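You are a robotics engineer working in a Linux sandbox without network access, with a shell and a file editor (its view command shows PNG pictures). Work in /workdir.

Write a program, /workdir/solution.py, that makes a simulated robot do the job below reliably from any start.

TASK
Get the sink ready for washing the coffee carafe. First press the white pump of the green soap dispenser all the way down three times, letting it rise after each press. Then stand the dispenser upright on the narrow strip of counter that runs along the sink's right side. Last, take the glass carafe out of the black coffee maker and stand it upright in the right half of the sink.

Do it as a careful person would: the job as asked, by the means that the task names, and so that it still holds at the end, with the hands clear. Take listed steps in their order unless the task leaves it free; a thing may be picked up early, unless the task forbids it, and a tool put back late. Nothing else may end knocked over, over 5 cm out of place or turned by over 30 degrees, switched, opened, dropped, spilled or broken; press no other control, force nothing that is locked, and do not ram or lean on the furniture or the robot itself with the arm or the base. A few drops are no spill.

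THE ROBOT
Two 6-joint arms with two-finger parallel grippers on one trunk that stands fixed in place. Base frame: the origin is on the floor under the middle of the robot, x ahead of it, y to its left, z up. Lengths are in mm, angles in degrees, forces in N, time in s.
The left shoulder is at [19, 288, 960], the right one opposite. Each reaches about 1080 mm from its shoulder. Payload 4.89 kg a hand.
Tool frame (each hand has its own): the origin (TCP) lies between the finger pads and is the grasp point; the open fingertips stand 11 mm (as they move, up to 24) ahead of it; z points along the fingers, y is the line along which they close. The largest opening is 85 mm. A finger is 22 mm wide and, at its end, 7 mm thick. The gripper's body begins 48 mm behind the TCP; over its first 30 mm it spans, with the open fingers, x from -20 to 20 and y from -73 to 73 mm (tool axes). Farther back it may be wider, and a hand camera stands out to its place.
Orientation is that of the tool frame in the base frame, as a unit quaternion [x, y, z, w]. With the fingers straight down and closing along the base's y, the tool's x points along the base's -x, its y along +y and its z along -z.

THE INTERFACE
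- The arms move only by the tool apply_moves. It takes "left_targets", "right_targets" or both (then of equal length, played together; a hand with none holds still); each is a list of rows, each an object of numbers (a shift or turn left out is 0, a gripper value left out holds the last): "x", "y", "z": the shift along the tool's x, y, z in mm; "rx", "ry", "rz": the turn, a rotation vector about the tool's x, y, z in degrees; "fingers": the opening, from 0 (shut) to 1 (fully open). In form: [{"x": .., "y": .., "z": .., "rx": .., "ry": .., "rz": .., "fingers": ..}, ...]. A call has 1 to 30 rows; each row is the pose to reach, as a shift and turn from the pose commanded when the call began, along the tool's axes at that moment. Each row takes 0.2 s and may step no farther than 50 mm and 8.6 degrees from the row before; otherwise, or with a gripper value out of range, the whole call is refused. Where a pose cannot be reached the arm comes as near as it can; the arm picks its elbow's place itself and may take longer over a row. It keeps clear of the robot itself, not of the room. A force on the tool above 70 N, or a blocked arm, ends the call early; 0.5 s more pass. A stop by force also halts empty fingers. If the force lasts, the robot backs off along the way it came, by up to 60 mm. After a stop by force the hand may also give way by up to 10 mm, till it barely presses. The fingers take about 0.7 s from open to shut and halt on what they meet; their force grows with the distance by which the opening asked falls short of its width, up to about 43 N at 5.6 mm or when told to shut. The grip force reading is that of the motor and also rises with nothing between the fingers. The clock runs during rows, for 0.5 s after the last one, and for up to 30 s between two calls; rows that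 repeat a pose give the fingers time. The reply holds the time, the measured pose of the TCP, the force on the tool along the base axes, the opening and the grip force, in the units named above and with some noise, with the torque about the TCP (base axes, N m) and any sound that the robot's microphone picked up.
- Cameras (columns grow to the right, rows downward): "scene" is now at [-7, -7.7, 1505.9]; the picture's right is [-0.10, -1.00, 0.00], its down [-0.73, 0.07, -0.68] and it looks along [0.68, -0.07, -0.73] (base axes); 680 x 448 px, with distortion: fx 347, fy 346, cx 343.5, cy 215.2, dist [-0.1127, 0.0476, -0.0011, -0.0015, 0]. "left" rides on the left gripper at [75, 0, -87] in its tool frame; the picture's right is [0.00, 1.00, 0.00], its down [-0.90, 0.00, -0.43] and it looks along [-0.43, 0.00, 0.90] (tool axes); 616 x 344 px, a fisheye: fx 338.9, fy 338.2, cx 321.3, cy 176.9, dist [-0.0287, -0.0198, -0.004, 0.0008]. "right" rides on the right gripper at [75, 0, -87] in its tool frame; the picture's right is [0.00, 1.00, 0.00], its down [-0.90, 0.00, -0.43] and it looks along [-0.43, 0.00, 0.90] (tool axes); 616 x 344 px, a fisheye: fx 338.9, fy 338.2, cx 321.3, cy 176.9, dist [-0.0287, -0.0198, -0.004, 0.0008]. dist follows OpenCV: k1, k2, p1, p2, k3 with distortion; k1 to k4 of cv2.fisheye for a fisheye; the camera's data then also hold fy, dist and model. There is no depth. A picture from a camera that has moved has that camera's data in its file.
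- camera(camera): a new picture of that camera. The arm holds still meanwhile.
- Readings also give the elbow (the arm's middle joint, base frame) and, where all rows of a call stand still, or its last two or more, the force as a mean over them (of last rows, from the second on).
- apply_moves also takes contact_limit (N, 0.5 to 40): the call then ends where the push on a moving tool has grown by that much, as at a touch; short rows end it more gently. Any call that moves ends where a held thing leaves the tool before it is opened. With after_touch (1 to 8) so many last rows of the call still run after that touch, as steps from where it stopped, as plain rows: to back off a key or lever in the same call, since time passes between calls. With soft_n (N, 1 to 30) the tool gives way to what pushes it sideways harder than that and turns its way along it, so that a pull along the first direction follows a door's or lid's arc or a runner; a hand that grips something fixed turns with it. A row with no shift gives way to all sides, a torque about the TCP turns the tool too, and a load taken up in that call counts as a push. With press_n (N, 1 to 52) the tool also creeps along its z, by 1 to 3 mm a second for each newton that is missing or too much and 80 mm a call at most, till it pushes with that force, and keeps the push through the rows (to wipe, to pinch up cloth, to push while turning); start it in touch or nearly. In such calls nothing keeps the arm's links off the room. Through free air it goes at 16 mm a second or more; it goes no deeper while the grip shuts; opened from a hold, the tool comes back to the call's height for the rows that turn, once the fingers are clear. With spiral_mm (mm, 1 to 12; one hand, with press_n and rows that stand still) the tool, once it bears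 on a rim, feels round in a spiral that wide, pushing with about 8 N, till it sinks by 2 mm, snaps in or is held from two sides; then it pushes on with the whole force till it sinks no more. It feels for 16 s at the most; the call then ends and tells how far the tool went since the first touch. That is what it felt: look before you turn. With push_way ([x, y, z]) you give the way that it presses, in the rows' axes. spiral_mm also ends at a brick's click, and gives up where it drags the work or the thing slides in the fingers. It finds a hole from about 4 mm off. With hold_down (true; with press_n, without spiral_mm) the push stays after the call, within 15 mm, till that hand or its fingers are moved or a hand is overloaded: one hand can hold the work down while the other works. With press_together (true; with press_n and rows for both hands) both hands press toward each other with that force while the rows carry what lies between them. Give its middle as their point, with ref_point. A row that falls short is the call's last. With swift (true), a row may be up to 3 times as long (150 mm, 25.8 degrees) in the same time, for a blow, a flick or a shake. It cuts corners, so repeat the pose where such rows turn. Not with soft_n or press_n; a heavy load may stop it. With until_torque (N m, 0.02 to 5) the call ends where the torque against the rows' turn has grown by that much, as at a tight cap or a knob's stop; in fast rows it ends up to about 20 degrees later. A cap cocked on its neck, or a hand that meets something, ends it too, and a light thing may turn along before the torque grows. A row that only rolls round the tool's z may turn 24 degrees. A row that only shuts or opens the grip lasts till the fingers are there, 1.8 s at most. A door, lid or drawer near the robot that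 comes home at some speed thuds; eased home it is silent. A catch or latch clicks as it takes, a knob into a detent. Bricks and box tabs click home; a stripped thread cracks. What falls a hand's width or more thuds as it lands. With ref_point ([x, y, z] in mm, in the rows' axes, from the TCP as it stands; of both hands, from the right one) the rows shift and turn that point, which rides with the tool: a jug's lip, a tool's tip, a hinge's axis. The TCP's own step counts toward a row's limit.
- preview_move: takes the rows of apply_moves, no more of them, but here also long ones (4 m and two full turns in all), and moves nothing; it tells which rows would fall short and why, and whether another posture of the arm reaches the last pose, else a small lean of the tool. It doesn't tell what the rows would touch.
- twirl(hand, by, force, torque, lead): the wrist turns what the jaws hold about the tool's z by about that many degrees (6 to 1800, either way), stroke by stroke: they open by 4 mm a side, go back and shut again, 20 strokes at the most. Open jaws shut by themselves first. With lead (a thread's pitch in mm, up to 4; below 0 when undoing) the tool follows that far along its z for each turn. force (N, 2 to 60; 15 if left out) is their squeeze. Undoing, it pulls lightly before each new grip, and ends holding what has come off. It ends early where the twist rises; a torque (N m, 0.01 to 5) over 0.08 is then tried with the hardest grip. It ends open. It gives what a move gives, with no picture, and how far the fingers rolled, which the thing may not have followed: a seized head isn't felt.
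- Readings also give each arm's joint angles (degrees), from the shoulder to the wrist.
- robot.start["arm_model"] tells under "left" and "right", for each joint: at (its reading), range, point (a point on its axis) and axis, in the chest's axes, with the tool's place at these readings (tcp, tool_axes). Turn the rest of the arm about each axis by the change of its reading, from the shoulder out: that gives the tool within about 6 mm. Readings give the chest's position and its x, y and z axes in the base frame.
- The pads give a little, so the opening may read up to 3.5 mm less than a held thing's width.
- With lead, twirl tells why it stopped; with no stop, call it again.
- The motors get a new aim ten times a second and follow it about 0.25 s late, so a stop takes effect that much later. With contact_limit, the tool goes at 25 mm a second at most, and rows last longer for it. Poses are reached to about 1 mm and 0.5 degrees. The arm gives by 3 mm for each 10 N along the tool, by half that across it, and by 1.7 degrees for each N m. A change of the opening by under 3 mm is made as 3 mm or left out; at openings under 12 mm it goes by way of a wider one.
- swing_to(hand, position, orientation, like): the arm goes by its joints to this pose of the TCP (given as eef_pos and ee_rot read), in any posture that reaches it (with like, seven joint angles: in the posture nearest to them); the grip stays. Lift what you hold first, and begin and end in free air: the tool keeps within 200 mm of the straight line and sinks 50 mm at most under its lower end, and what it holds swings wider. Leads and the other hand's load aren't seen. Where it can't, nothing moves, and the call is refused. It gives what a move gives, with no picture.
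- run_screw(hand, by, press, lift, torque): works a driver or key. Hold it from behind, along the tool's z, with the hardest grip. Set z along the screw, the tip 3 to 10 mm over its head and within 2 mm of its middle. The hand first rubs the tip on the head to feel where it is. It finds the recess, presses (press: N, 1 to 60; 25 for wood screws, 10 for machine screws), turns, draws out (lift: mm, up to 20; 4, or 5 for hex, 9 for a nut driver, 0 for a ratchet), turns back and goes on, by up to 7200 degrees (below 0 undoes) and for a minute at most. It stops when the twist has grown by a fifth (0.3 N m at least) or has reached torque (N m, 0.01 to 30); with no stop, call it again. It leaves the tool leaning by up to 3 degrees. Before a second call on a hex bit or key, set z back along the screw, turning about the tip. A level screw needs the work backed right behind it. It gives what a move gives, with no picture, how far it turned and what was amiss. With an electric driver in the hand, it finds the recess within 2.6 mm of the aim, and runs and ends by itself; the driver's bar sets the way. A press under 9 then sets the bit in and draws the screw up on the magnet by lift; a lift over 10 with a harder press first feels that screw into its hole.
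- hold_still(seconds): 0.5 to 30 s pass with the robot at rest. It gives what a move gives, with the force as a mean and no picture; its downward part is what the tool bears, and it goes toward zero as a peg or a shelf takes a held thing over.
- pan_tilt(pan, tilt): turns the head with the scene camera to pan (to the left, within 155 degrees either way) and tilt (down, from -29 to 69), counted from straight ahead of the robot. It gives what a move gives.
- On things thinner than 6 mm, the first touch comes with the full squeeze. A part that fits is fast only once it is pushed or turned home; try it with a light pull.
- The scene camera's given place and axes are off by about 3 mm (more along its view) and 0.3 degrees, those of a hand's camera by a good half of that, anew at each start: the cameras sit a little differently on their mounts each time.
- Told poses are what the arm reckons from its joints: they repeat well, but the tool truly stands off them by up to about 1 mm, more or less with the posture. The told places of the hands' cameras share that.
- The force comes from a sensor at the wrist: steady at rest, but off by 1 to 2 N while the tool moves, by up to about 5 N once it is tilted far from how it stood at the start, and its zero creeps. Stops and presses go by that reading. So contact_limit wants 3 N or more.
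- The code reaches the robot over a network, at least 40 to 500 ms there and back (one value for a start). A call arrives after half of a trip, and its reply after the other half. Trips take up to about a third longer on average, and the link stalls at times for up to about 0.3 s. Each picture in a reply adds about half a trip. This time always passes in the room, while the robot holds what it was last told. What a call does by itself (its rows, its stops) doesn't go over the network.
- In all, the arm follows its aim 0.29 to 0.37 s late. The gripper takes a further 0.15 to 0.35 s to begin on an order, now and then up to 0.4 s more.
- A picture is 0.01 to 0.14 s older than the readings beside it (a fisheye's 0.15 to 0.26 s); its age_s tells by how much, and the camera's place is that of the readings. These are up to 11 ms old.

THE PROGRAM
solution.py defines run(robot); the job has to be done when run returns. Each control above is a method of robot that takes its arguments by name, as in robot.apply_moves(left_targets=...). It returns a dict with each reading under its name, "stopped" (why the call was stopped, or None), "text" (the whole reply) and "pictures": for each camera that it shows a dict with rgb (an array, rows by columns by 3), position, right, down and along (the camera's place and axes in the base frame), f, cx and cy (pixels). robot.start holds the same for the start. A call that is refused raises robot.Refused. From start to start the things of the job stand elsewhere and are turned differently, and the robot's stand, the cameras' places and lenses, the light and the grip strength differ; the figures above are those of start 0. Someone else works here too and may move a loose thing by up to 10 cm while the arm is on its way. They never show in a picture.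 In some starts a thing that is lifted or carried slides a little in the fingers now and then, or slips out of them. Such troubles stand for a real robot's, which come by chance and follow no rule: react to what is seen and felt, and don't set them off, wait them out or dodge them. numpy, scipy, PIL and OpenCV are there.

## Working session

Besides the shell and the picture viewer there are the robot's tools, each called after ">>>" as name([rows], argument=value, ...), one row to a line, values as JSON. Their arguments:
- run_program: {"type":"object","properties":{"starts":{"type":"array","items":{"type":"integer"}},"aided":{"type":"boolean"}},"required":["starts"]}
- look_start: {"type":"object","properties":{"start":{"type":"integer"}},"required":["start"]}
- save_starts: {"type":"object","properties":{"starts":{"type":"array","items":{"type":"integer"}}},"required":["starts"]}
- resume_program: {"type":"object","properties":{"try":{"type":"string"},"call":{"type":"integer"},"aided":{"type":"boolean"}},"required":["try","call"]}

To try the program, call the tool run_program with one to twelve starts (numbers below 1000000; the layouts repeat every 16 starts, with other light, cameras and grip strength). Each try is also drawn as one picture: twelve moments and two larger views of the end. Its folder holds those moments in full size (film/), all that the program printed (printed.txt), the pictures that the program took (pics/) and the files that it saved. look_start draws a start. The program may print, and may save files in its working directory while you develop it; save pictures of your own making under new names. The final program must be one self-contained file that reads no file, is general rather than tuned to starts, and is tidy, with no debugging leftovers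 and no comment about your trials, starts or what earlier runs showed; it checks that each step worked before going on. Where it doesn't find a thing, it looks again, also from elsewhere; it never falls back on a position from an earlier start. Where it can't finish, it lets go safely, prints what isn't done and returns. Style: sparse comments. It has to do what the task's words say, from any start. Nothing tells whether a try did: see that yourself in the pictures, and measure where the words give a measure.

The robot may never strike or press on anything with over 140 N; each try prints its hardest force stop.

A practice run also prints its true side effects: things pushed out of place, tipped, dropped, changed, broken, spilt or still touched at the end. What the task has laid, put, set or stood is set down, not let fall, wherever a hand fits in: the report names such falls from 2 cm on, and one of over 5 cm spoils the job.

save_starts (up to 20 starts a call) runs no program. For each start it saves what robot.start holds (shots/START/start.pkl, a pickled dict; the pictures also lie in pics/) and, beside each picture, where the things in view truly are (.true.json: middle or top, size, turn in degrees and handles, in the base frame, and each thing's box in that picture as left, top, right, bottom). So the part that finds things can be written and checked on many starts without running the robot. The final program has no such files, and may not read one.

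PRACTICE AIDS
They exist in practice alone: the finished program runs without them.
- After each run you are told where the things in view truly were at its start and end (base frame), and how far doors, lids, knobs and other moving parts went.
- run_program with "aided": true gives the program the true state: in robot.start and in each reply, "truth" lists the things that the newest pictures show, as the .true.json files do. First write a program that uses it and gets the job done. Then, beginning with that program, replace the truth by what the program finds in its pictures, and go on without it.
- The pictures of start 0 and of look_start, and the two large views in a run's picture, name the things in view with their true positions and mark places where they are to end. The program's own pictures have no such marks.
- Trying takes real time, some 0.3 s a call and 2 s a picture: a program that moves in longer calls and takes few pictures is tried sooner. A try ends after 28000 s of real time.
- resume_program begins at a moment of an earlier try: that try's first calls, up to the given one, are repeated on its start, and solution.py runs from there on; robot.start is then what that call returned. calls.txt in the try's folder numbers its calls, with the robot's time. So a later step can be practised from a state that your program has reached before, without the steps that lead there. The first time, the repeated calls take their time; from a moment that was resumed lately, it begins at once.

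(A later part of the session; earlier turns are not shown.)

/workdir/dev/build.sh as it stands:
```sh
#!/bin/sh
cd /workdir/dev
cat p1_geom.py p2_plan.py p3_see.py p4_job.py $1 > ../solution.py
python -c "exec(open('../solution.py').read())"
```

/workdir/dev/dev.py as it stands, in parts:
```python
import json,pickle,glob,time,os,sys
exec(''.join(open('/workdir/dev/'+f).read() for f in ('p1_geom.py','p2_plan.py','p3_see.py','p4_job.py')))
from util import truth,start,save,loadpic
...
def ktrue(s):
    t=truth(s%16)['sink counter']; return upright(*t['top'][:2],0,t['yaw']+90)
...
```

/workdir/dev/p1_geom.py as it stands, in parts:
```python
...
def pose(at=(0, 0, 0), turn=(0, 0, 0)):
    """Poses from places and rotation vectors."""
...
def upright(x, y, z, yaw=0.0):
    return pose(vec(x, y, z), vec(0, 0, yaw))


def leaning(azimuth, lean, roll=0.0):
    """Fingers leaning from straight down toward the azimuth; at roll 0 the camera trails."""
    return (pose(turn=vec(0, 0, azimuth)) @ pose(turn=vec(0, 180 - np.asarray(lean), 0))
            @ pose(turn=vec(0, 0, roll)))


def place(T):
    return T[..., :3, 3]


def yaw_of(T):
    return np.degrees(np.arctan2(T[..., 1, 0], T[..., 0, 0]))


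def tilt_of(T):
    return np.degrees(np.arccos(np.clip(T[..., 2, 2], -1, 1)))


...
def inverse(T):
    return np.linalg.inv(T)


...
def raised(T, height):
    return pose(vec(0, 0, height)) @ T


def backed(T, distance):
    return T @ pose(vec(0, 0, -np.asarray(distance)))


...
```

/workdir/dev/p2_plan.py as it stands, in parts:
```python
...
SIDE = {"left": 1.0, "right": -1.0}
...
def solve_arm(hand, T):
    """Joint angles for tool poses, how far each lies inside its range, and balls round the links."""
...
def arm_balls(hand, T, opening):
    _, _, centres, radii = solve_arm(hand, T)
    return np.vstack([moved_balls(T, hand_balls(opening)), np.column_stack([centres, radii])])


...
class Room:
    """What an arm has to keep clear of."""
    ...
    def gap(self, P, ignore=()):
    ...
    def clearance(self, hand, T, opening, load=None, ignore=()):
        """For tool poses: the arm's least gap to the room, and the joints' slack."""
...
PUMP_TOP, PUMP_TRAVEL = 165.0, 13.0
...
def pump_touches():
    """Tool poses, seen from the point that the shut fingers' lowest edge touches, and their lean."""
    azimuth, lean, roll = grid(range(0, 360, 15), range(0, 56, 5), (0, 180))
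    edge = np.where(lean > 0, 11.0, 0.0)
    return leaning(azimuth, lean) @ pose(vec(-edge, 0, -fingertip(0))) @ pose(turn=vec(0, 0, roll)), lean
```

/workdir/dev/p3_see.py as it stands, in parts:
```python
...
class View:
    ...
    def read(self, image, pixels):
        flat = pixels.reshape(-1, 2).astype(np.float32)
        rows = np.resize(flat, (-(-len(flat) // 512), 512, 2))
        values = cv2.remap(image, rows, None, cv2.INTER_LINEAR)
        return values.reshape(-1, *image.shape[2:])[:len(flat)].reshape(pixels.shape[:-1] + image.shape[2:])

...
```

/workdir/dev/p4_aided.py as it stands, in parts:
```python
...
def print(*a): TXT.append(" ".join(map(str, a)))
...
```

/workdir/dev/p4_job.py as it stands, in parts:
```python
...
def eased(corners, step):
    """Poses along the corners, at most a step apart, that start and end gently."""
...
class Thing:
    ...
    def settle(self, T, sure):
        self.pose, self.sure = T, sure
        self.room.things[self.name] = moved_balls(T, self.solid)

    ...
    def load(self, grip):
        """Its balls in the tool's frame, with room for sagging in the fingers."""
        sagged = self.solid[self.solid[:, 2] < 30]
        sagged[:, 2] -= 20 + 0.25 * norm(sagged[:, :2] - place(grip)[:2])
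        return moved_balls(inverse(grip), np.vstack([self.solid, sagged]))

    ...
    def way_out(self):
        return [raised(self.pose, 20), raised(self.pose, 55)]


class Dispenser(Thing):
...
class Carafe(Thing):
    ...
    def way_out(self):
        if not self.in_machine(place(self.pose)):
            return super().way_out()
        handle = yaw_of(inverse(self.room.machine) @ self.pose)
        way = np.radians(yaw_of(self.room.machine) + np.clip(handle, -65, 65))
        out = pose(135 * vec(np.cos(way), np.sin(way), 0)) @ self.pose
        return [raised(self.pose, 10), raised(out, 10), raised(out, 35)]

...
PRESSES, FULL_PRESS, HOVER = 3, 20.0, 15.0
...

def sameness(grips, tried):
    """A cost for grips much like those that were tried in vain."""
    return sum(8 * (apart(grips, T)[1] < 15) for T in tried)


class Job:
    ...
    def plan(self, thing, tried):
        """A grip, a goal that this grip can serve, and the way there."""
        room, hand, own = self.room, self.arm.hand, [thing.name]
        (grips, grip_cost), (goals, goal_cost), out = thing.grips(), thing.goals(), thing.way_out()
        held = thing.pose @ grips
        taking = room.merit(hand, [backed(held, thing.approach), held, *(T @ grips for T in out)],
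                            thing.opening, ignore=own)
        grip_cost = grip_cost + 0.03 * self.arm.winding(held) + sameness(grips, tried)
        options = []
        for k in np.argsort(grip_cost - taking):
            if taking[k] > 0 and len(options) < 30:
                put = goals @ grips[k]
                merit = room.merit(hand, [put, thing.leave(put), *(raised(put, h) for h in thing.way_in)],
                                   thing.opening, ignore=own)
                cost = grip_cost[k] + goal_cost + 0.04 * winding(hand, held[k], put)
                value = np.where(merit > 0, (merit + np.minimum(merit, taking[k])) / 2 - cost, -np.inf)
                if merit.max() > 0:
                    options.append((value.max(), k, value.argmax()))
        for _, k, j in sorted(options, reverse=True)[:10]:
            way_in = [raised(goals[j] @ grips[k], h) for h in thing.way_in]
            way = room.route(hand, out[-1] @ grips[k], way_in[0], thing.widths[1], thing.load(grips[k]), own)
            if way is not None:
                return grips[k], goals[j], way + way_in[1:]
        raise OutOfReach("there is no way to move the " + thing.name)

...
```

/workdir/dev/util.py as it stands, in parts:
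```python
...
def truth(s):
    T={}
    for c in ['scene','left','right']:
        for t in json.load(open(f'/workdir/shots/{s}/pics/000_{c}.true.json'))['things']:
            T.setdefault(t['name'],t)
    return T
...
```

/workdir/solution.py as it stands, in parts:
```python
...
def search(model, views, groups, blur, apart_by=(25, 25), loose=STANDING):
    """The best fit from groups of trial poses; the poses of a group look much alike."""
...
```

>>> resume_program(try="018_start27", call=74, aided=true)

```text
start 27: the program ran to its end; ended at 195 s after 11 calls; force stops 0; side effects: carafe is still touched; picture: runs/019_start27/film.png
truly, at the start (base frame, mm): soap dispenser pump middle [972.0, -27.0, 918.0], slid to -0.0 (shut 0.0, open 13.0); soap dispenser middle [964.0, -22.0, 828.0], turned 145.0 degrees; sink counter top [774.0, -117.0, 910.0], turned -135.0 degrees; coffee carafe middle [716.0, -454.0, 997.0], turned 138.0 degrees; kitchen sink top [975.0, -1.0, 760.0], turned -135.0 degrees; coffee maker lid middle [722.0, -501.0, 1161.0], turned to -0.0 degrees (shut 0.0, open 58.0); drip coffee maker middle [722.0, -499.0, 1032.0], turned 163.0 degrees; coffee maker switch middle [754.0, -392.0, 927.0], turned to -0.0 degrees (shut 0.0, open 14.0); paper towel roll middle [870.0, -368.0, 1057.0], turned -135.0 degrees
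truly, at the end (base frame, mm): soap dispenser pump middle [848.0, -194.0, 1068.0], slid to -0.0 (shut 0.0, open 13.0); soap dispenser middle [841.0, -188.0, 978.0], turned 137.0 degrees; sink counter top [774.0, -117.0, 910.0], turned -135.0 degrees; coffee carafe middle [1000.0, -36.0, 815.0], turned 156.0 degrees; kitchen sink top [975.0, -1.0, 760.0], turned -135.0 degrees; sink stopper middle [1154.0, -164.0, 932.0], turned -135.0 degrees; dish soap bottle middle [1071.0, -244.0, 1007.0], turned -125.0 degrees; soap refill bottle middle [988.0, -320.0, 1034.0], turned -120.0 degrees; lid middle [1071.0, -244.0, 1096.0], turned -125.0 degrees; spoon middle [1135.0, 304.0, 940.0], turned 161.0 degrees; fork middle [1104.0, 339.0, 941.0], turned 93.0 degrees; cutlery caddy middle [1145.0, 340.0, 855.0], turned -135.0 degrees; fork middle [1178.0, 317.0, 942.0], turned -124.0 degrees; paper towel roll middle [870.0, -368.0, 1057.0], turned -135.0 degrees; coffee maker switch middle [754.0, -392.0, 927.0], turned to -0.0 degrees (shut 0.0, open 14.0); teaspoon middle [1135.0, 371.0, 918.0], turned 19.0 degrees
truly, parts that move: soap dispenser pump slides from 0 (shut) to 13 (open) mm: -0 at the start, -0 to 13 on the way, -0 at the end; coffee maker lid turns from 0 (shut) to 58 (open) degrees: -0 at the start, -0 to -0 on the way, -0 at the end; coffee maker switch turns from 0 (shut) to 14 (open) degrees: -0 at the start, -0 to -0 on the way, -0 at the end; faucet lever turns from 0 (shut) to 28 (open) degrees: -0 at the start, -0 to -0 on the way, -0 at the end
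joints [24.6, 71.9, 0.0, 36.0, 136.8, 119.6, 41.8] elbow [424.0, -246.1, 1091.8]
model [ 24.6  71.8  36.  136.7 119.6  41.8] knuckle [694.9  17.7 962.6] [763.7 -90.5 972.3] elbow [ 424.3 -245.7 1092.5] [ 421.  -238.4 1092.5]
[932.6, -5.0, 836.3] [-2.4, -0.7, 5.3] []
[932.7, -5.1, 836.3] [-1.5, -1.6, 2.3] []
[932.5, -5.3, 838.1] [-1.9, -1.7, -0.6] []
[932.8, -5.3, 839.5] [-1.7, -1.9, -0.3] []
[932.9, -5.4, 841.7] [-2.1, -1.7, -1.1] []
[932.8, -5.5, 840.2] [-1.9, -1.2, -0.4] []
[932.9, -5.6, 839.4] [-2.0, -1.6, 1.9] []
[932.9, -5.2, 837.2] [-2.0, -1.5, 2.4] []
[932.7, -5.2, 836.3] [-1.5, -1.8, 5.1] ['the right forearm leant on something, up to 6 N']
[932.6, -5.1, 836.3] [-0.7, -2.5, 3.9] ['the right forearm leant on something, up to 8 N']
```

```bash
cd /workdir/dev && cat > lay.py <<'E'
import sys
src=''.join(open('/workdir/dev/'+f).read() for f in ('p1_geom.py','p2_plan.py','p3_see.py','p4_job.py'))
from dev import *
from multiprocessing import Pool
for a in sys.argv[2:]:
    old,new=a.split('=>'); assert old in src,old; src=src.replace(old,new)
exec(src)
HAND=sys.argv[1]; OTHER='right' if HAND=='left' else 'left'
class FakeArm(Arm):
    hand=HAND
    def __init__(s): pass
def links(room,T,ign):
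    _,_,c,r=solve_arm(HAND,np.array(T)); g=(room.gap(c,(HAND,*ign))-r).min(0)
    return [int(g[a:b].min()) for a,b in ((0,3),(3,7),(7,15),(15,24))]
def one(s):
    t=truth(s); room=Room(); room.kitchen=K=ktrue(s); room.machine=K@upright(219,-280,910,118)
    room.things[OTHER]=arm_balls(OTHER,pose((200,SIDE[OTHER]*620,1175))@leaning(SIDE[OTHER]*30,0),85)
    j=Job.__new__(Job); j.room=room; j.arm=FakeArm(); d=j.dispenser=Dispenser(room); c=j.carafe=Carafe(room)
    c.settle(K@upright(219,-279,942,183),True)
    D=t['soap dispenser']; d.settle(upright(*D['centre'][:2],760,D['yaw']+180),True)
    touches,lean=pump_touches()
    on_top = pose(place(raised(d.pose, PUMP_TOP))) @ touches
    path = [raised(on_top, -16), raised(on_top, HOVER), backed(raised(on_top, HOVER), 50)]
    merit = room.merit(HAND, path, 0, ignore=[d.name]); k=np.where(merit>0,merit-0.25*lean,-np.inf).argmax()
    j.arm.tool=path[-1][k]; res=[s,'pump',round(merit[k]),links(room,[p[k] for p in path],[d.name])]
    try:
        for th in (d,c):
            g,goal,way=j.plan(th,[]); T=eased([th.pose@g,*(U@g for U in th.way_out()),*way,goal@g],10)
            res+=[th.name[:4],round(180-tilt_of(g)),round(room.merit(HAND,[(th.pose@g)[None]],th.opening,ignore=[th.name])[0]),round(room.merit(HAND,[(goal@g)[None]],th.opening,ignore=[th.name])[0]),links(room,T,[th.name])]
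            th.settle(goal,True); j.arm.tool=backed(goal@g,70)
    except Trouble as t: res+=['FAIL',str(t)]
    return res
with Pool(2) as p:
    for r in p.map(one,range(16)): print(*r)
E
python lay.py left; echo; python lay.py left "forearm_end, 8, 47)=>forearm_end, 8, 60)"; echo; python lay.py right "forearm_end, 8, 47)=>forearm_end, 8, 60)"
```

```text
0 pump 30 [172, 173, 169, 136] disp 40 30 30 [90, 98, 105, 134] cara 45 28 30 [42, 45, 68, 45]
1 pump 30 [166, 173, 169, 136] disp 30 30 30 [66, 125, 121, 122] cara 40 19 30 [32, 38, 55, 45]
2 pump 30 [135, 200, 216, 138] disp 10 30 30 [32, 76, 152, 138] cara 45 28 30 [77, 98, 99, 34]
3 pump 30 [90, 148, 170, 138] disp 5 30 30 [32, 73, 155, 138] cara 50 30 30 [50, 73, 88, 46]
4 pump 30 [182, 187, 183, 136] disp 25 30 30 [53, 129, 130, 120] cara 40 19 30 [32, 38, 55, 45]
5 pump 30 [219, 219, 217, 138] disp 0 30 30 [31, 69, 152, 138] cara 50 30 30 [46, 63, 80, 89]
6 pump 30 [127, 170, 169, 138] disp 5 30 30 [45, 83, 166, 138] cara 50 30 30 [52, 76, 89, 41]
7 pump 30 [114, 131, 131, 138] disp 45 30 30 [47, 53, 52, 138] cara 50 30 30 [50, 73, 88, 46]
8 pump 30 [84, 141, 138, 138] disp 5 30 30 [35, 74, 125, 138] cara 45 28 30 [77, 98, 99, 36]
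9 pump 30 [206, 219, 215, 138] disp 5 30 30 [40, 78, 160, 138] cara 50 30 30 [50, 73, 88, 47]
10 pump 30 [199, 219, 215, 138] disp 5 30 30 [33, 73, 155, 138] cara 50 30 30 [50, 73, 88, 63]
11 pump 30 [115, 125, 124, 136] disp 40 30 30 [63, 75, 77, 126] cara 40 19 17 [16, 27, 53, 48]
12 pump 30 [182, 187, 188, 136] disp 40 27 30 [85, 123, 119, 104] cara 40 19 17 [16, 27, 53, 48]
13 pump 30 [146, 144, 141, 136] disp 40 30 30 [69, 76, 72, 128] cara 45 28 30 [42, 45, 68, 45]
14 pump 30 [109, 120, 116, 137] disp 35 30 30 [73, 94, 96, 126] cara 30 2 27 [31, 41, 44, 63]
15 pump 29 [181, 186, 188, 136] disp 35 28 30 [138, 149, 171, 125] cara 45 24 12 [33, 40, 71, 27]

0 pump 30 [172, 173, 156, 136] disp 40 30 30 [90, 98, 92, 134] cara 45 28 30 [42, 45, 55, 45]
1 pump 30 [166, 173, 156, 136] disp 30 30 30 [66, 125, 108, 122] cara 40 19 30 [32, 38, 42, 45]
2 pump 30 [135, 200, 203, 138] disp 10 30 30 [32, 76, 139, 138] cara 45 28 30 [77, 98, 86, 34]
3 pump 30 [90, 148, 157, 138] disp 5 30 30 [32, 73, 142, 138] cara 50 30 30 [50, 73, 75, 46]
4 pump 30 [182, 187, 170, 136] disp 25 30 30 [53, 129, 117, 120] cara 40 19 30 [32, 38, 42, 45]
5 pump 30 [219, 219, 204, 138] disp 0 30 30 [31, 69, 139, 138] cara 50 30 30 [46, 63, 67, 89]
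6 pump 30 [127, 170, 156, 138] disp 5 30 30 [45, 83, 153, 138] cara 50 30 30 [52, 76, 76, 41]
7 pump 30 [114, 131, 118, 138] disp 45 30 30 [47, 53, 39, 138] cara 50 30 30 [50, 73, 75, 46]
8 pump 30 [84, 141, 125, 138] disp 5 30 30 [35, 74, 112, 138] cara 45 28 30 [77, 98, 86, 36]
9 pump 30 [206, 219, 202, 138] disp 5 30 30 [40, 78, 147, 138] cara 50 30 30 [50, 73, 75, 47]
10 pump 30 [199, 219, 202, 138] disp 5 30 30 [33, 73, 142, 138] cara 50 30 30 [50, 73, 75, 63]
11 pump 30 [115, 125, 111, 136] disp 40 30 30 [63, 75, 64, 126] cara 40 19 17 [16, 27, 40, 48]
12 pump 30 [182, 187, 175, 136] disp 40 27 30 [85, 123, 106, 104] cara 40 19 17 [16, 27, 40, 48]
13 pump 30 [146, 144, 128, 136] disp 40 30 30 [69, 76, 59, 128] cara 45 28 30 [42, 45, 55, 45]
14 pump 30 [109, 120, 103, 137] disp 35 30 30 [73, 94, 83, 126] cara 30 2 27 [31, 41, 31, 63]
15 pump 29 [181, 186, 175, 136] disp 35 28 30 [138, 149, 158, 125] cara 45 24 12 [33, 40, 58, 27]

0 pump 30 [87, 91, 83, 128] disp 50 16 30 [27, 40, 23, 87] cara 30 2 7 [52, 10, 12, 86]
1 pump 30 [108, 120, 103, 130] disp 40 30 30 [62, 39, 40, 111] cara 35 11 15 [30, 15, 18, 103]
2 pump -663 [133, 80, 80, 7] FAIL there is no way to move the dispenser
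3 pump -797 [90, 38, 38, 27] FAIL there is no way to move the dispenser
4 pump 30 [129, 114, 117, 130] disp 45 30 30 [56, 59, 50, 115] cara 35 11 12 [30, 12, 15, 103]
5 pump -625 [207, 197, 97, 4] FAIL there is no way to move the dispenser
6 pump -545 [116, 34, 33, 34] FAIL there is no way to move the dispenser
7 pump -906 [55, -28, -29, 36] FAIL there is no way to move the dispenser
8 pump -666 [74, -6, -7, 35] FAIL there is no way to move the dispenser
9 pump -549 [174, 106, 73, 18] FAIL there is no way to move the dispenser
10 pump -590 [197, 131, 86, 9] FAIL there is no way to move the dispenser
11 pump 30 [131, 99, 102, 136] disp 45 30 30 [56, 48, 40, 129] cara 35 11 12 [20, 11, 13, 97]
12 pump 30 [148, 137, 120, 129] disp 35 30 30 [69, 16, 15, 100] cara 35 11 12 [20, 9, 11, 114]
13 pump 30 [111, 39, 41, 119] disp 45 30 30 [50, 52, 39, 86] cara 35 11 8 [33, 8, 10, 94]
14 pump -395 [109, 63, 64, 129] FAIL there is no way to move the dispenser
15 pump 30 [108, 120, 103, 128] disp 45 4 30 [57, 63, 47, 121] cara 35 11 18 [26, 19, 18, 103]
```

```bash
cd /workdir/dev && sed -i 's/forearm_end, 8, 47)/forearm_end, 8, 60)/' p2_plan.py && for d in ../runs/*_start14 ../runs/*_start30 ../runs/*_start110 ../runs/*_start15 ../runs/*_start111; do echo $d; [ -f $d/log.txt ] && grep -E "^ *(plan|survey)" $d/log.txt | cut -c1-150; done; for d in ../runs/0*/log.txt; do grep -E "^ *survey" $d | sed 's/.*M /M /;s/ mount.*//' ; done | sort | awk '{printf "%s; ", $0}'
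```

```text
../runs/006_start14
../runs/009_start30
survey K [776.8 -44.3   0. ] -45.1 M [ 221.5 -277.   910. ] yaw 123.2 mount [ 0.9  0.8 -1.6] (5.8s)
 plan lean 35 at [  3.9   0.7 140.9] goal [110.  -3. 910.] yaw -170.0 merit 44.0 55.0 way gap 26 slack 28 (0.7s)
 plan lean 35 at [91.9 -0.  76.1] goal [120. 205. 760.] yaw 160.0 merit 16.0 21.0 way gap 21 slack 17 (1.0s)
../runs/010_start110
survey K [780.9 -43.9   0. ] -45.4 M [ 217.8 -282.5  910. ] yaw 120.8 mount [-0.1  1.  -0.1] (5.9s)
 plan lean 35 at [  3.9   0.7 140.9] goal [110.  -3. 910.] yaw -170.0 merit 38.0 52.0 way gap 26 slack 24 (0.6s)
 plan lean 40 at [92.2 -0.  75.8] goal [120. 224. 760.] yaw 160.0 merit 21.0 17.0 way gap 18 slack 18 (0.9s)
../runs/009_start15
survey K [ 740.2 -153.3    0. ] -45.0 M [ 219.1 -280.7  910. ] yaw 119.1 mount [ 0.9 -1.2  1.1] (6.3s)
 plan lean 35 at [ -4.    0.  140.9] goal [ 70.  -3. 910.] yaw -20.0 merit 26.0 34.0 way gap 26 slack 22 (0.7s)
 plan lean 45 at [92.5 -0.  75.5] goal [100. 224. 760.] yaw 150.0 merit 24.0 10.0 way gap 16 slack 18 (0.9s)
../runs/010_start111
survey K [ 740.9 -151.6    0. ] -44.8 M [ 220.4 -281.4  910. ] yaw 118.8 mount [ 0.7 -1.   1.3] (6.9s)
 plan lean 35 at [ -4.    0.  140.9] goal [ 70.  -3. 910.] yaw -20.0 merit 29.0 33.0 way gap 26 slack 22 (0.7s)
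 plan lean 45 at [92.5 -0.  75.5] goal [ 80. 205. 760.] yaw 140.0 merit 24.0 12.0 way gap 19 slack 9 (0.9s)
M [ 208.1 -275.7  910. ] yaw 117.8; M [ 209.9 -271.7  910. ] yaw 119.9; M [ 214.7 -280.1  910. ] yaw 121.3; M [ 215.5 -275.   910. ] yaw 118.6; M [ 216.9 -278.2  910. ] yaw 120.2; M [ 217.1 -277.4  910. ] yaw 119.9; M [ 217.8 -282.5  910. ] yaw 120.8; M [ 217.9 -278.9  910. ] yaw 119.5; M [ 218.2 -277.2  910. ] yaw 119.4; M [ 218.3 -276.6  910. ] yaw 119.6; M [ 218.3 -282.5  910. ] yaw 119.0; M [ 218.4 -278.8  910. ] yaw 119.3; M [ 218.7 -276.5  910. ] yaw 120.6; M [ 218.9 -282.6  910. ] yaw 105.7; M [ 219.  -278.4  910. ] yaw 120.3; M [ 219.1 -280.7  910. ] yaw 119.1; M [ 219.2 -280.3  910. ] yaw 121.6; M [ 219.3 -278.   910. ] yaw 117.4; M [ 219.3 -278.   910. ] yaw 117.4; M [ 219.4 -278.9  910. ] yaw 122.7; M [ 219.4 -279.7  910. ] yaw 121.7; M [ 219.5 -277.2  910. ] yaw 119.2; M [ 219.7 -279.2  910. ] yaw 111.4; M [ 219.8 -277.8  910. ] yaw 120.5; M [ 219.8 -280.6  910. ] yaw 120.5; M [ 219.9 -280.4  910. ] yaw 120.2; M [ 220.  -280.9  910. ] yaw 122.0; M [ 220. -277.  910.] yaw 121.3; M [ 220.1 -280.   910. ] yaw 120.1; M [ 220.2 -279.2  910. ] yaw 115.6; M [ 220.4 -281.4  910. ] yaw 118.8; M [ 220.5 -280.5  910. ] yaw 123.1; M [ 220.9 -282.   910. ] yaw 119.5; M [ 221.5 -277.   910. ] yaw 123.2; M [ 223. -276.  910.] yaw 126.6; M [ 225.3 -280.8  910. ] yaw 110.9; 
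```

```bash
cd /workdir/dev && cat > lay2.py <<'E'
import sys
from dev import *
from multiprocessing import Pool
HAND='left'; OTHER='right'
class FakeArm(Arm):
    hand=HAND
    def __init__(s): pass
_r=Room.route; N=[]
def route(s,*a):
    r=_r(s,*a); N.append(int(r is not None)); return r
Room.route=route
def one(a):
    s,seed=a; rng=np.random.default_rng(seed); n=lambda x:rng.normal()*x*(seed>0)
    t=truth(s); room=Room(); room.kitchen=K=ktrue(s)@upright(n(3),n(3),0,n(.3)); room.machine=K@upright(219+n(3),-280+n(3),910,118+n(4))
    room.things[OTHER]=arm_balls(OTHER,pose((200,SIDE[OTHER]*620,1175))@leaning(SIDE[OTHER]*30,0),85)
    j=Job.__new__(Job); j.room=room; j.arm=FakeArm(); d=j.dispenser=Dispenser(room); c=j.carafe=Carafe(room)
    c.settle(K@upright(219+n(2),-279+n(2),942,183+n(2)),True)
    D=t['soap dispenser']; d.settle(upright(*D['centre'][:2],760,D['yaw']+180),True)
    touches,lean=pump_touches()
    on_top = pose(place(raised(d.pose, PUMP_TOP))) @ touches
    path = [raised(on_top, -16), raised(on_top, HOVER), backed(raised(on_top, HOVER), 50)]
    merit = room.merit(HAND, path, 0, ignore=[d.name]); k=np.where(merit>0,merit-0.25*lean,-np.inf).argmax()
    j.arm.tool=path[-1][k]; res=[s,seed]
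    try:
        for th in (d,c):
            N.clear()
            g,goal,way=j.plan(th,[]); T=eased([th.way_out()[-1]@g,*way],10)
            gap,slack=room.clearance(HAND,T,th.widths[1],th.load(g),[th.name])
            res+=[th.name[:4],round(180-tilt_of(g)),place(inverse(K)@goal)[:2].round(),round(yaw_of(inverse(K)@goal)),'take',round(room.merit(HAND,[(th.pose@g)[None]],th.opening,ignore=[th.name])[0]),'put',round(room.merit(HAND,[(goal@g)[None]],th.opening,ignore=[th.name])[0]),'way',round(gap.min()),round(slack.min()),''.join(map(str,N))]
            th.settle(goal,True); j.arm.tool=backed(goal@g,70)
    except Trouble as t: res+=['FAIL',str(t)]
    return res
with Pool(2) as p:
    for r in p.map(one,[(s,k) for s in eval(sys.argv[1]) for k in range(int(sys.argv[2]))]): print(*r)
E
python lay2.py "[14,15,11]" 8
```

```text
14 0 disp 35 [100.  -3.] -170 take 30 put 30 way 26 30 1 cara 30 [120. 243.] -160 take 2 put 27 way 11 33 1
14 1 disp 35 [100.  -3.] -170 take 30 put 30 way 26 30 1 cara 40 [120. 224.] 160 take 17 put 17 way 8 18 1
14 2 disp 35 [100.  -3.] -170 take 30 put 30 way 26 30 1 cara 40 [120. 224.] 160 take 13 put 17 way 2 19 1
14 3 disp 35 [100.  -3.] -170 take 30 put 30 way 26 30 1 cara 30 [120. 243.] -160 take 4 put 27 way 13 32 1
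14 4 disp 35 [100.  -3.] -170 take 30 put 30 way 26 30 1 cara 30 [120. 243.] -160 take 5 put 27 way 13 35 1
14 5 disp 35 [100.  -3.] -170 take 30 put 30 way 26 30 1 cara 30 [120. 243.] -160 take 5 put 27 way 14 35 1
14 6 disp 35 [100.  -3.] -170 take 30 put 30 way 26 30 1 cara 40 [120. 205.] 160 take 17 put 17 way 9 20 1
14 7 disp 35 [100.  -3.] -170 take 30 put 30 way 26 30 1 cara 40 [120. 224.] 160 take 17 put 17 way 8 18 1
15 0 disp 35 [80. -3.] -20 take 28 put 30 way 26 15 1 cara 45 [ 80. 205.] 140 take 24 put 12 way 10 9 1
15 1 disp 35 [60. -3.] -30 take 27 put 30 way 26 18 1 cara 45 [100. 224.] 150 take 23 put 10 way 7 20 1
15 2 disp 35 [80. -3.] -20 take 27 put 30 way 26 14 1 cara 45 [100. 224.] 150 take 21 put 10 way 4 20 1
15 3 disp 35 [60. -3.] -30 take 25 put 30 way 26 20 1 cara 45 [100. 224.] 150 take 21 put 10 way 12 20 1
15 4 disp 35 [80. -3.] -20 take 30 put 30 way 26 16 1 cara 40 [120. 224.] 160 take 10 put 15 way 11 25 1
15 5 disp 35 [80. -3.] -20 take 29 put 30 way 26 17 1 cara 45 [ 80. 205.] 140 take 24 put 12 way 12 13 1
15 6 disp 35 [60. -3.] -30 take 24 put 30 way 26 16 1 cara 45 [100. 224.] 150 take 25 put 10 way 7 12 1
15 7 disp 35 [80. -3.] -20 take 27 put 30 way 26 15 1 cara 45 [100. 224.] 150 take 25 put 10 way 8 19 1
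11 0 disp 40 [100.  -3.] 0 take 30 put 30 way 25 16 1 cara 40 [120. 205.] 160 take 19 put 17 way 9 13 1
11 1 disp 40 [100.  -3.] 0 take 30 put 30 way 25 15 1 cara 40 [120. 205.] 160 take 17 put 17 way 6 11 1
11 2 disp 40 [100.  -3.] 0 take 30 put 30 way 25 16 1 cara 40 [120. 205.] 160 take 13 put 17 way 4 12 1
11 3 disp 40 [100.  -3.] 0 take 30 put 30 way 25 13 1 cara 40 [120. 205.] 160 take 17 put 16 way 12 11 1
11 4 disp 40 [100.  -3.] 0 take 30 put 30 way 25 17 1 cara 40 [120. 205.] 160 take 22 put 16 way 12 16 1
11 5 disp 40 [100.  -3.] 0 take 30 put 30 way 25 17 1 cara 40 [120. 205.] 160 take 21 put 17 way 14 16 1
11 6 disp 40 [100.  -3.] 10 take 30 put 30 way 25 21 1 cara 40 [120. 224.] 170 take 17 put 7 way 6 19 1
11 7 disp 40 [100.  -3.] 0 take 30 put 30 way 25 16 1 cara 40 [120. 205.] 160 take 17 put 17 way 7 12 1
```

```bash
cd /workdir/dev && python - <<'E'
s=open('p4_job.py').read()
old="""                value = np.where(merit > 0, (merit + np.minimum(merit, taking[k])) / 2 - cost, -np.inf)
"""
new="""                value = np.where(merit > 0, -cramp(taking[k]) - cramp(merit) - cost, -np.inf)
"""
assert old in s
s=s.replace(old,new)
old="""def sameness(grips, tried):"""
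new='''def cramp(merit):
    """A cost that grows ever faster as the room round the arm shrinks."""
    return (30 - merit) ** 2 / 40


def sameness(grips, tried):'''
s=s.replace(old,new)
s=s.replace("for k in np.argsort(grip_cost - taking):","for k in np.argsort(grip_cost + cramp(taking)):")
open('p4_job.py','w').write(s)
E
python lay2.py "range(16)" 4
```

```text
0 0 disp 40 [100.  -3.] -70 take 30 put 30 way 25 32 1 cara 45 [100. 224.] 140 take 28 put 30 way 10 23 1
0 1 disp 40 [100.  -3.] -70 take 30 put 30 way 25 34 1 cara 45 [100. 224.] 140 take 25 put 30 way 7 23 1
0 2 disp 40 [100.  -3.] -70 take 30 put 30 way 25 27 1 cara 50 [100. 224.] 140 take 27 put 27 way 3 18 1
0 3 disp 40 [100.  -3.] -70 take 30 put 30 way 25 27 1 cara 45 [100. 224.] 140 take 30 put 30 way 11 23 1
1 0 disp 30 [100.  -3.] 20 take 30 put 30 way 27 21 1 cara 40 [120. 205.] 150 take 19 put 30 way 11 20 1
1 1 disp 30 [100.  -3.] 20 take 30 put 30 way 27 20 1 cara 40 [120. 205.] 150 take 17 put 30 way 7 18 1
1 2 disp 30 [100.  -3.] 20 take 30 put 30 way 27 21 1 cara 50 [100. 205.] 140 take 27 put 21 way 3 13 1
1 3 disp 30 [100.  -3.] 20 take 30 put 30 way 27 21 1 cara 40 [120. 205.] 150 take 22 put 30 way 12 18 1
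2 0 disp 5 [100.  -3.] 50 take 30 put 30 way 26 57 1 cara 45 [ 60. 224.] 120 take 28 put 30 way 5 13 1
2 1 disp 5 [100.  -3.] 50 take 30 put 30 way 26 57 1 cara 45 [ 60. 224.] 120 take 25 put 30 way 3 13 1
2 2 disp 5 [100.  -3.] 50 take 30 put 30 way 26 57 1 cara 50 [ 80. 224.] 130 take 27 put 30 way 0 9 1
2 3 disp 5 [100.  -3.] 50 take 30 put 30 way 27 58 1 cara 45 [ 60. 224.] 120 take 30 put 30 way 7 14 1
3 0 disp 5 [100.  -3.] -20 take 30 put 30 way 27 27 1 cara 45 [ 60. 224.] 120 take 28 put 30 way 9 16 1
3 1 disp 5 [100.  -3.] -20 take 30 put 30 way 27 28 1 cara 45 [ 60. 224.] 120 take 25 put 30 way 7 15 1
3 2 disp 5 [100.  -3.] -20 take 30 put 30 way 27 27 1 cara 50 [ 80. 224.] 130 take 27 put 30 way 3 10 1
3 3 disp 5 [100.  -3.] -20 take 30 put 30 way 27 63 1 cara 45 [ 60. 224.] 120 take 30 put 30 way 11 16 1
4 0 disp 30 [100.  -3.] 20 take 24 put 30 way 27 17 1 cara 40 [120. 205.] 150 take 19 put 30 way 11 20 1
4 1 disp 25 [80. -3.] 20 take 30 put 30 way 27 20 1 cara 40 [120. 205.] 150 take 17 put 30 way 7 18 1
4 2 disp 30 [100.  -3.] 20 take 25 put 30 way 27 17 1 cara 50 [100. 205.] 140 take 27 put 21 way 3 13 1
4 3 disp 30 [100.  -3.] 20 take 30 put 30 way 27 22 1 cara 40 [120. 205.] 150 take 22 put 30 way 12 18 1
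5 0 disp 0 [100.  -3.] 120 take 25 put 30 way 24 50 1 cara 45 [ 60. 224.] 120 take 28 put 30 way 10 23 1
5 1 disp 0 [100.  -3.] 120 take 25 put 30 way 24 50 1 cara 45 [ 60. 224.] 120 take 25 put 30 way 8 18 1
5 2 disp 0 [100.  -3.] 130 take 24 put 30 way 23 50 1 cara 50 [ 80. 224.] 130 take 27 put 30 way 2 18 1
5 3 disp 0 [100.  -3.] 120 take 26 put 30 way 17 49 1 cara 45 [ 60. 224.] 120 take 30 put 30 way 12 21 1
6 0 disp 0 [100.  -3.] 110 take 30 put 30 way 27 54 1 cara 45 [ 60. 224.] 120 take 28 put 30 way 6 12 1
6 1 disp 0 [100.  -3.] 110 take 30 put 30 way 27 54 1 cara 45 [ 60. 224.] 120 take 25 put 30 way 6 11 1
6 2 disp 0 [100.  -3.] 110 take 30 put 30 way 27 54 1 cara 50 [ 80. 224.] 130 take 27 put 30 way 1 9 1
6 3 disp 0 [100.  -3.] 110 take 30 put 30 way 27 55 1 cara 45 [ 60. 224.] 120 take 30 put 30 way 11 15 1
7 0 disp 45 [100.  -3.] -40 take 30 put 30 way 25 33 1 cara 45 [ 60. 224.] 120 take 28 put 30 way 9 17 1
7 1 disp 45 [100.  -3.] -40 take 30 put 30 way 25 36 1 cara 45 [ 60. 224.] 120 take 25 put 30 way 7 17 1
7 2 disp 45 [100.  -3.] -40 take 30 put 30 way 25 36 1 cara 50 [ 80. 224.] 130 take 27 put 30 way 3 10 1
7 3 disp 45 [100.  -3.] -50 take 30 put 30 way 25 35 1 cara 45 [ 60. 224.] 120 take 30 put 30 way 8 17 1
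8 0 disp 5 [100.  -3.] 90 take 30 put 30 way 27 63 1 cara 45 [ 60. 224.] 120 take 28 put 30 way 6 13 1
8 1 disp 5 [100.  -3.] 90 take 30 put 30 way 27 63 1 cara 45 [ 60. 224.] 120 take 25 put 30 way 3 13 1
8 2 disp 5 [100.  -3.] 90 take 30 put 30 way 27 63 1 cara 50 [ 80. 224.] 130 take 27 put 30 way -1 12 1
8 3 disp 5 [100.  -3.] 90 take 30 put 30 way 27 63 1 cara 45 [ 60. 224.] 120 take 30 put 30 way 7 14 1
9 0 disp 5 [100.  -3.] 110 take 30 put 30 way 27 49 1 cara 45 [ 60. 224.] 120 take 28 put 30 way 9 17 1
9 1 disp 5 [100.  -3.] 110 take 30 put 30 way 27 49 1 cara 45 [ 60. 224.] 120 take 25 put 30 way 6 16 1
9 2 disp 5 [100.  -3.] 110 take 30 put 30 way 27 49 1 cara 50 [ 80. 224.] 130 take 27 put 30 way 3 10 1
9 3 disp 5 [100.  -3.] 110 take 30 put 30 way 27 49 1 cara 45 [ 60. 224.] 120 take 30 put 30 way 8 17 1
10 0 disp 5 [100.  -3.] 170 take 30 put 30 way 27 45 1 cara 45 [ 60. 224.] 120 take 28 put 30 way 9 15 1
10 1 disp 5 [100.  -3.] 170 take 30 put 30 way 27 45 1 cara 45 [ 60. 224.] 120 take 25 put 30 way 7 14 1
10 2 disp 5 [100.  -3.] 180 take 30 put 30 way 27 45 1 cara 50 [ 80. 224.] 130 take 27 put 30 way 4 11 1
10 3 disp 5 [100.  -3.] 180 take 30 put 30 way 27 45 1 cara 45 [ 60. 224.] 120 take 30 put 30 way 10 16 1
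11 0 disp 40 [100.  -3.] 0 take 30 put 30 way 25 16 1 cara 40 [120. 205.] 160 take 19 put 17 way 9 13 1
11 1 disp 40 [100.  -3.] 0 take 30 put 30 way 25 15 1 cara 40 [120. 205.] 160 take 17 put 17 way 6 11 1
11 2 disp 40 [100.  -3.] 0 take 30 put 30 way 25 16 1 cara 40 [120. 205.] 160 take 13 put 17 way 4 12 1
11 3 disp 40 [100.  -3.] 0 take 30 put 30 way 25 13 1 cara 45 [100. 205.] 150 take 30 put 10 way 11 8 1
12 0 disp 40 [60. -3.] -120 take 27 put 30 way 25 20 1 cara 40 [120. 205.] 160 take 19 put 17 way 10 13 1
12 1 disp 40 [60. -3.] -120 take 25 put 30 way 25 20 1 cara 40 [120. 205.] 160 take 17 put 17 way 7 11 1
12 2 disp 40 [60. -3.] -120 take 28 put 30 way 25 19 1 cara 40 [120. 205.] 160 take 13 put 17 way 4 12 1
12 3 disp 40 [80. -3.] -130 take 27 put 21 way 25 14 1 cara 45 [100. 205.] 150 take 30 put 10 way 13 8 1
13 0 disp 40 [100.  -3.] 40 take 30 put 30 way 25 41 1 cara 45 [100. 224.] 140 take 28 put 30 way 10 23 1
13 1 disp 40 [100.  -3.] 40 take 30 put 30 way 25 41 1 cara 45 [100. 224.] 140 take 25 put 30 way 7 23 1
13 2 disp 40 [100.  -3.] 40 take 30 put 30 way 25 41 1 cara 50 [100. 224.] 140 take 27 put 27 way 4 18 1
13 3 disp 40 [100.  -3.] 40 take 30 put 30 way 25 40 1 cara 45 [100. 224.] 140 take 30 put 30 way 10 23 1
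14 0 disp 30 [100.  -3.] -170 take 30 put 30 way 27 18 1 cara 40 [120. 224.] 160 take 19 put 17 way 10 18 1
14 1 disp 30 [100.  -3.] -170 take 30 put 30 way 27 18 1 cara 40 [120. 224.] 160 take 17 put 17 way 8 18 1
14 2 disp 30 [100.  -3.] -170 take 30 put 30 way 27 18 1 cara 40 [120. 224.] 160 take 13 put 17 way 2 19 1
14 3 disp 30 [100.  -3.] -170 take 30 put 30 way 27 18 1 cara 40 [120. 224.] 160 take 22 put 17 way 12 18 1
15 0 disp 35 [80. -3.] -20 take 28 put 30 way 26 15 1 cara 50 [ 80. 224.] 140 take 30 put 10 way 11 7 1
15 1 disp 35 [80. -3.] -20 take 27 put 30 way 26 14 1 cara 45 [100. 224.] 150 take 23 put 10 way 7 20 1
15 2 disp 35 [80. -3.] -20 take 27 put 30 way 26 14 1 cara 45 [100. 224.] 150 take 21 put 10 way 4 20 1
15 3 disp 35 [80. -3.] -20 take 25 put 30 way 26 12 1 cara 50 [ 80. 224.] 140 take 30 put 10 way 11 9 1
```

```bash
cd /workdir/dev; ./build.sh && (python -m pyflakes ../solution.py || echo no pyflakes); awk 'length>120{print FILENAME": "FNR": "length}' ../solution.py; python - <<'E'
import ast,collections,re
src=open('/workdir/solution.py').read(); t=ast.parse(src)
names=set()
for n in ast.walk(t):
    if isinstance(n,(ast.FunctionDef,ast.ClassDef)): names.add(n.name)
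    if isinstance(n,ast.Name) and isinstance(n.ctx,ast.Store): names.add(n.id)
    if isinstance(n,ast.Attribute) and isinstance(n.ctx,ast.Store): names.add(n.attr)
    if isinstance(n,ast.arg): names.add(n.arg)
print([n for n in names if len(re.findall(r'\b%s\b'%n,src))<2])
print([l for l in src.split('\n') if re.search(r'open\(|truth|print|pickle',l)])
E
```

```text
no pyflakes
['tilt_of', 'run']
['        print("Done.")', '        print("Stopped: %s. Not done: %s." % (trouble, "; ".join(name for name, _ in steps)))']
python3.13: No module named pyflakes
```

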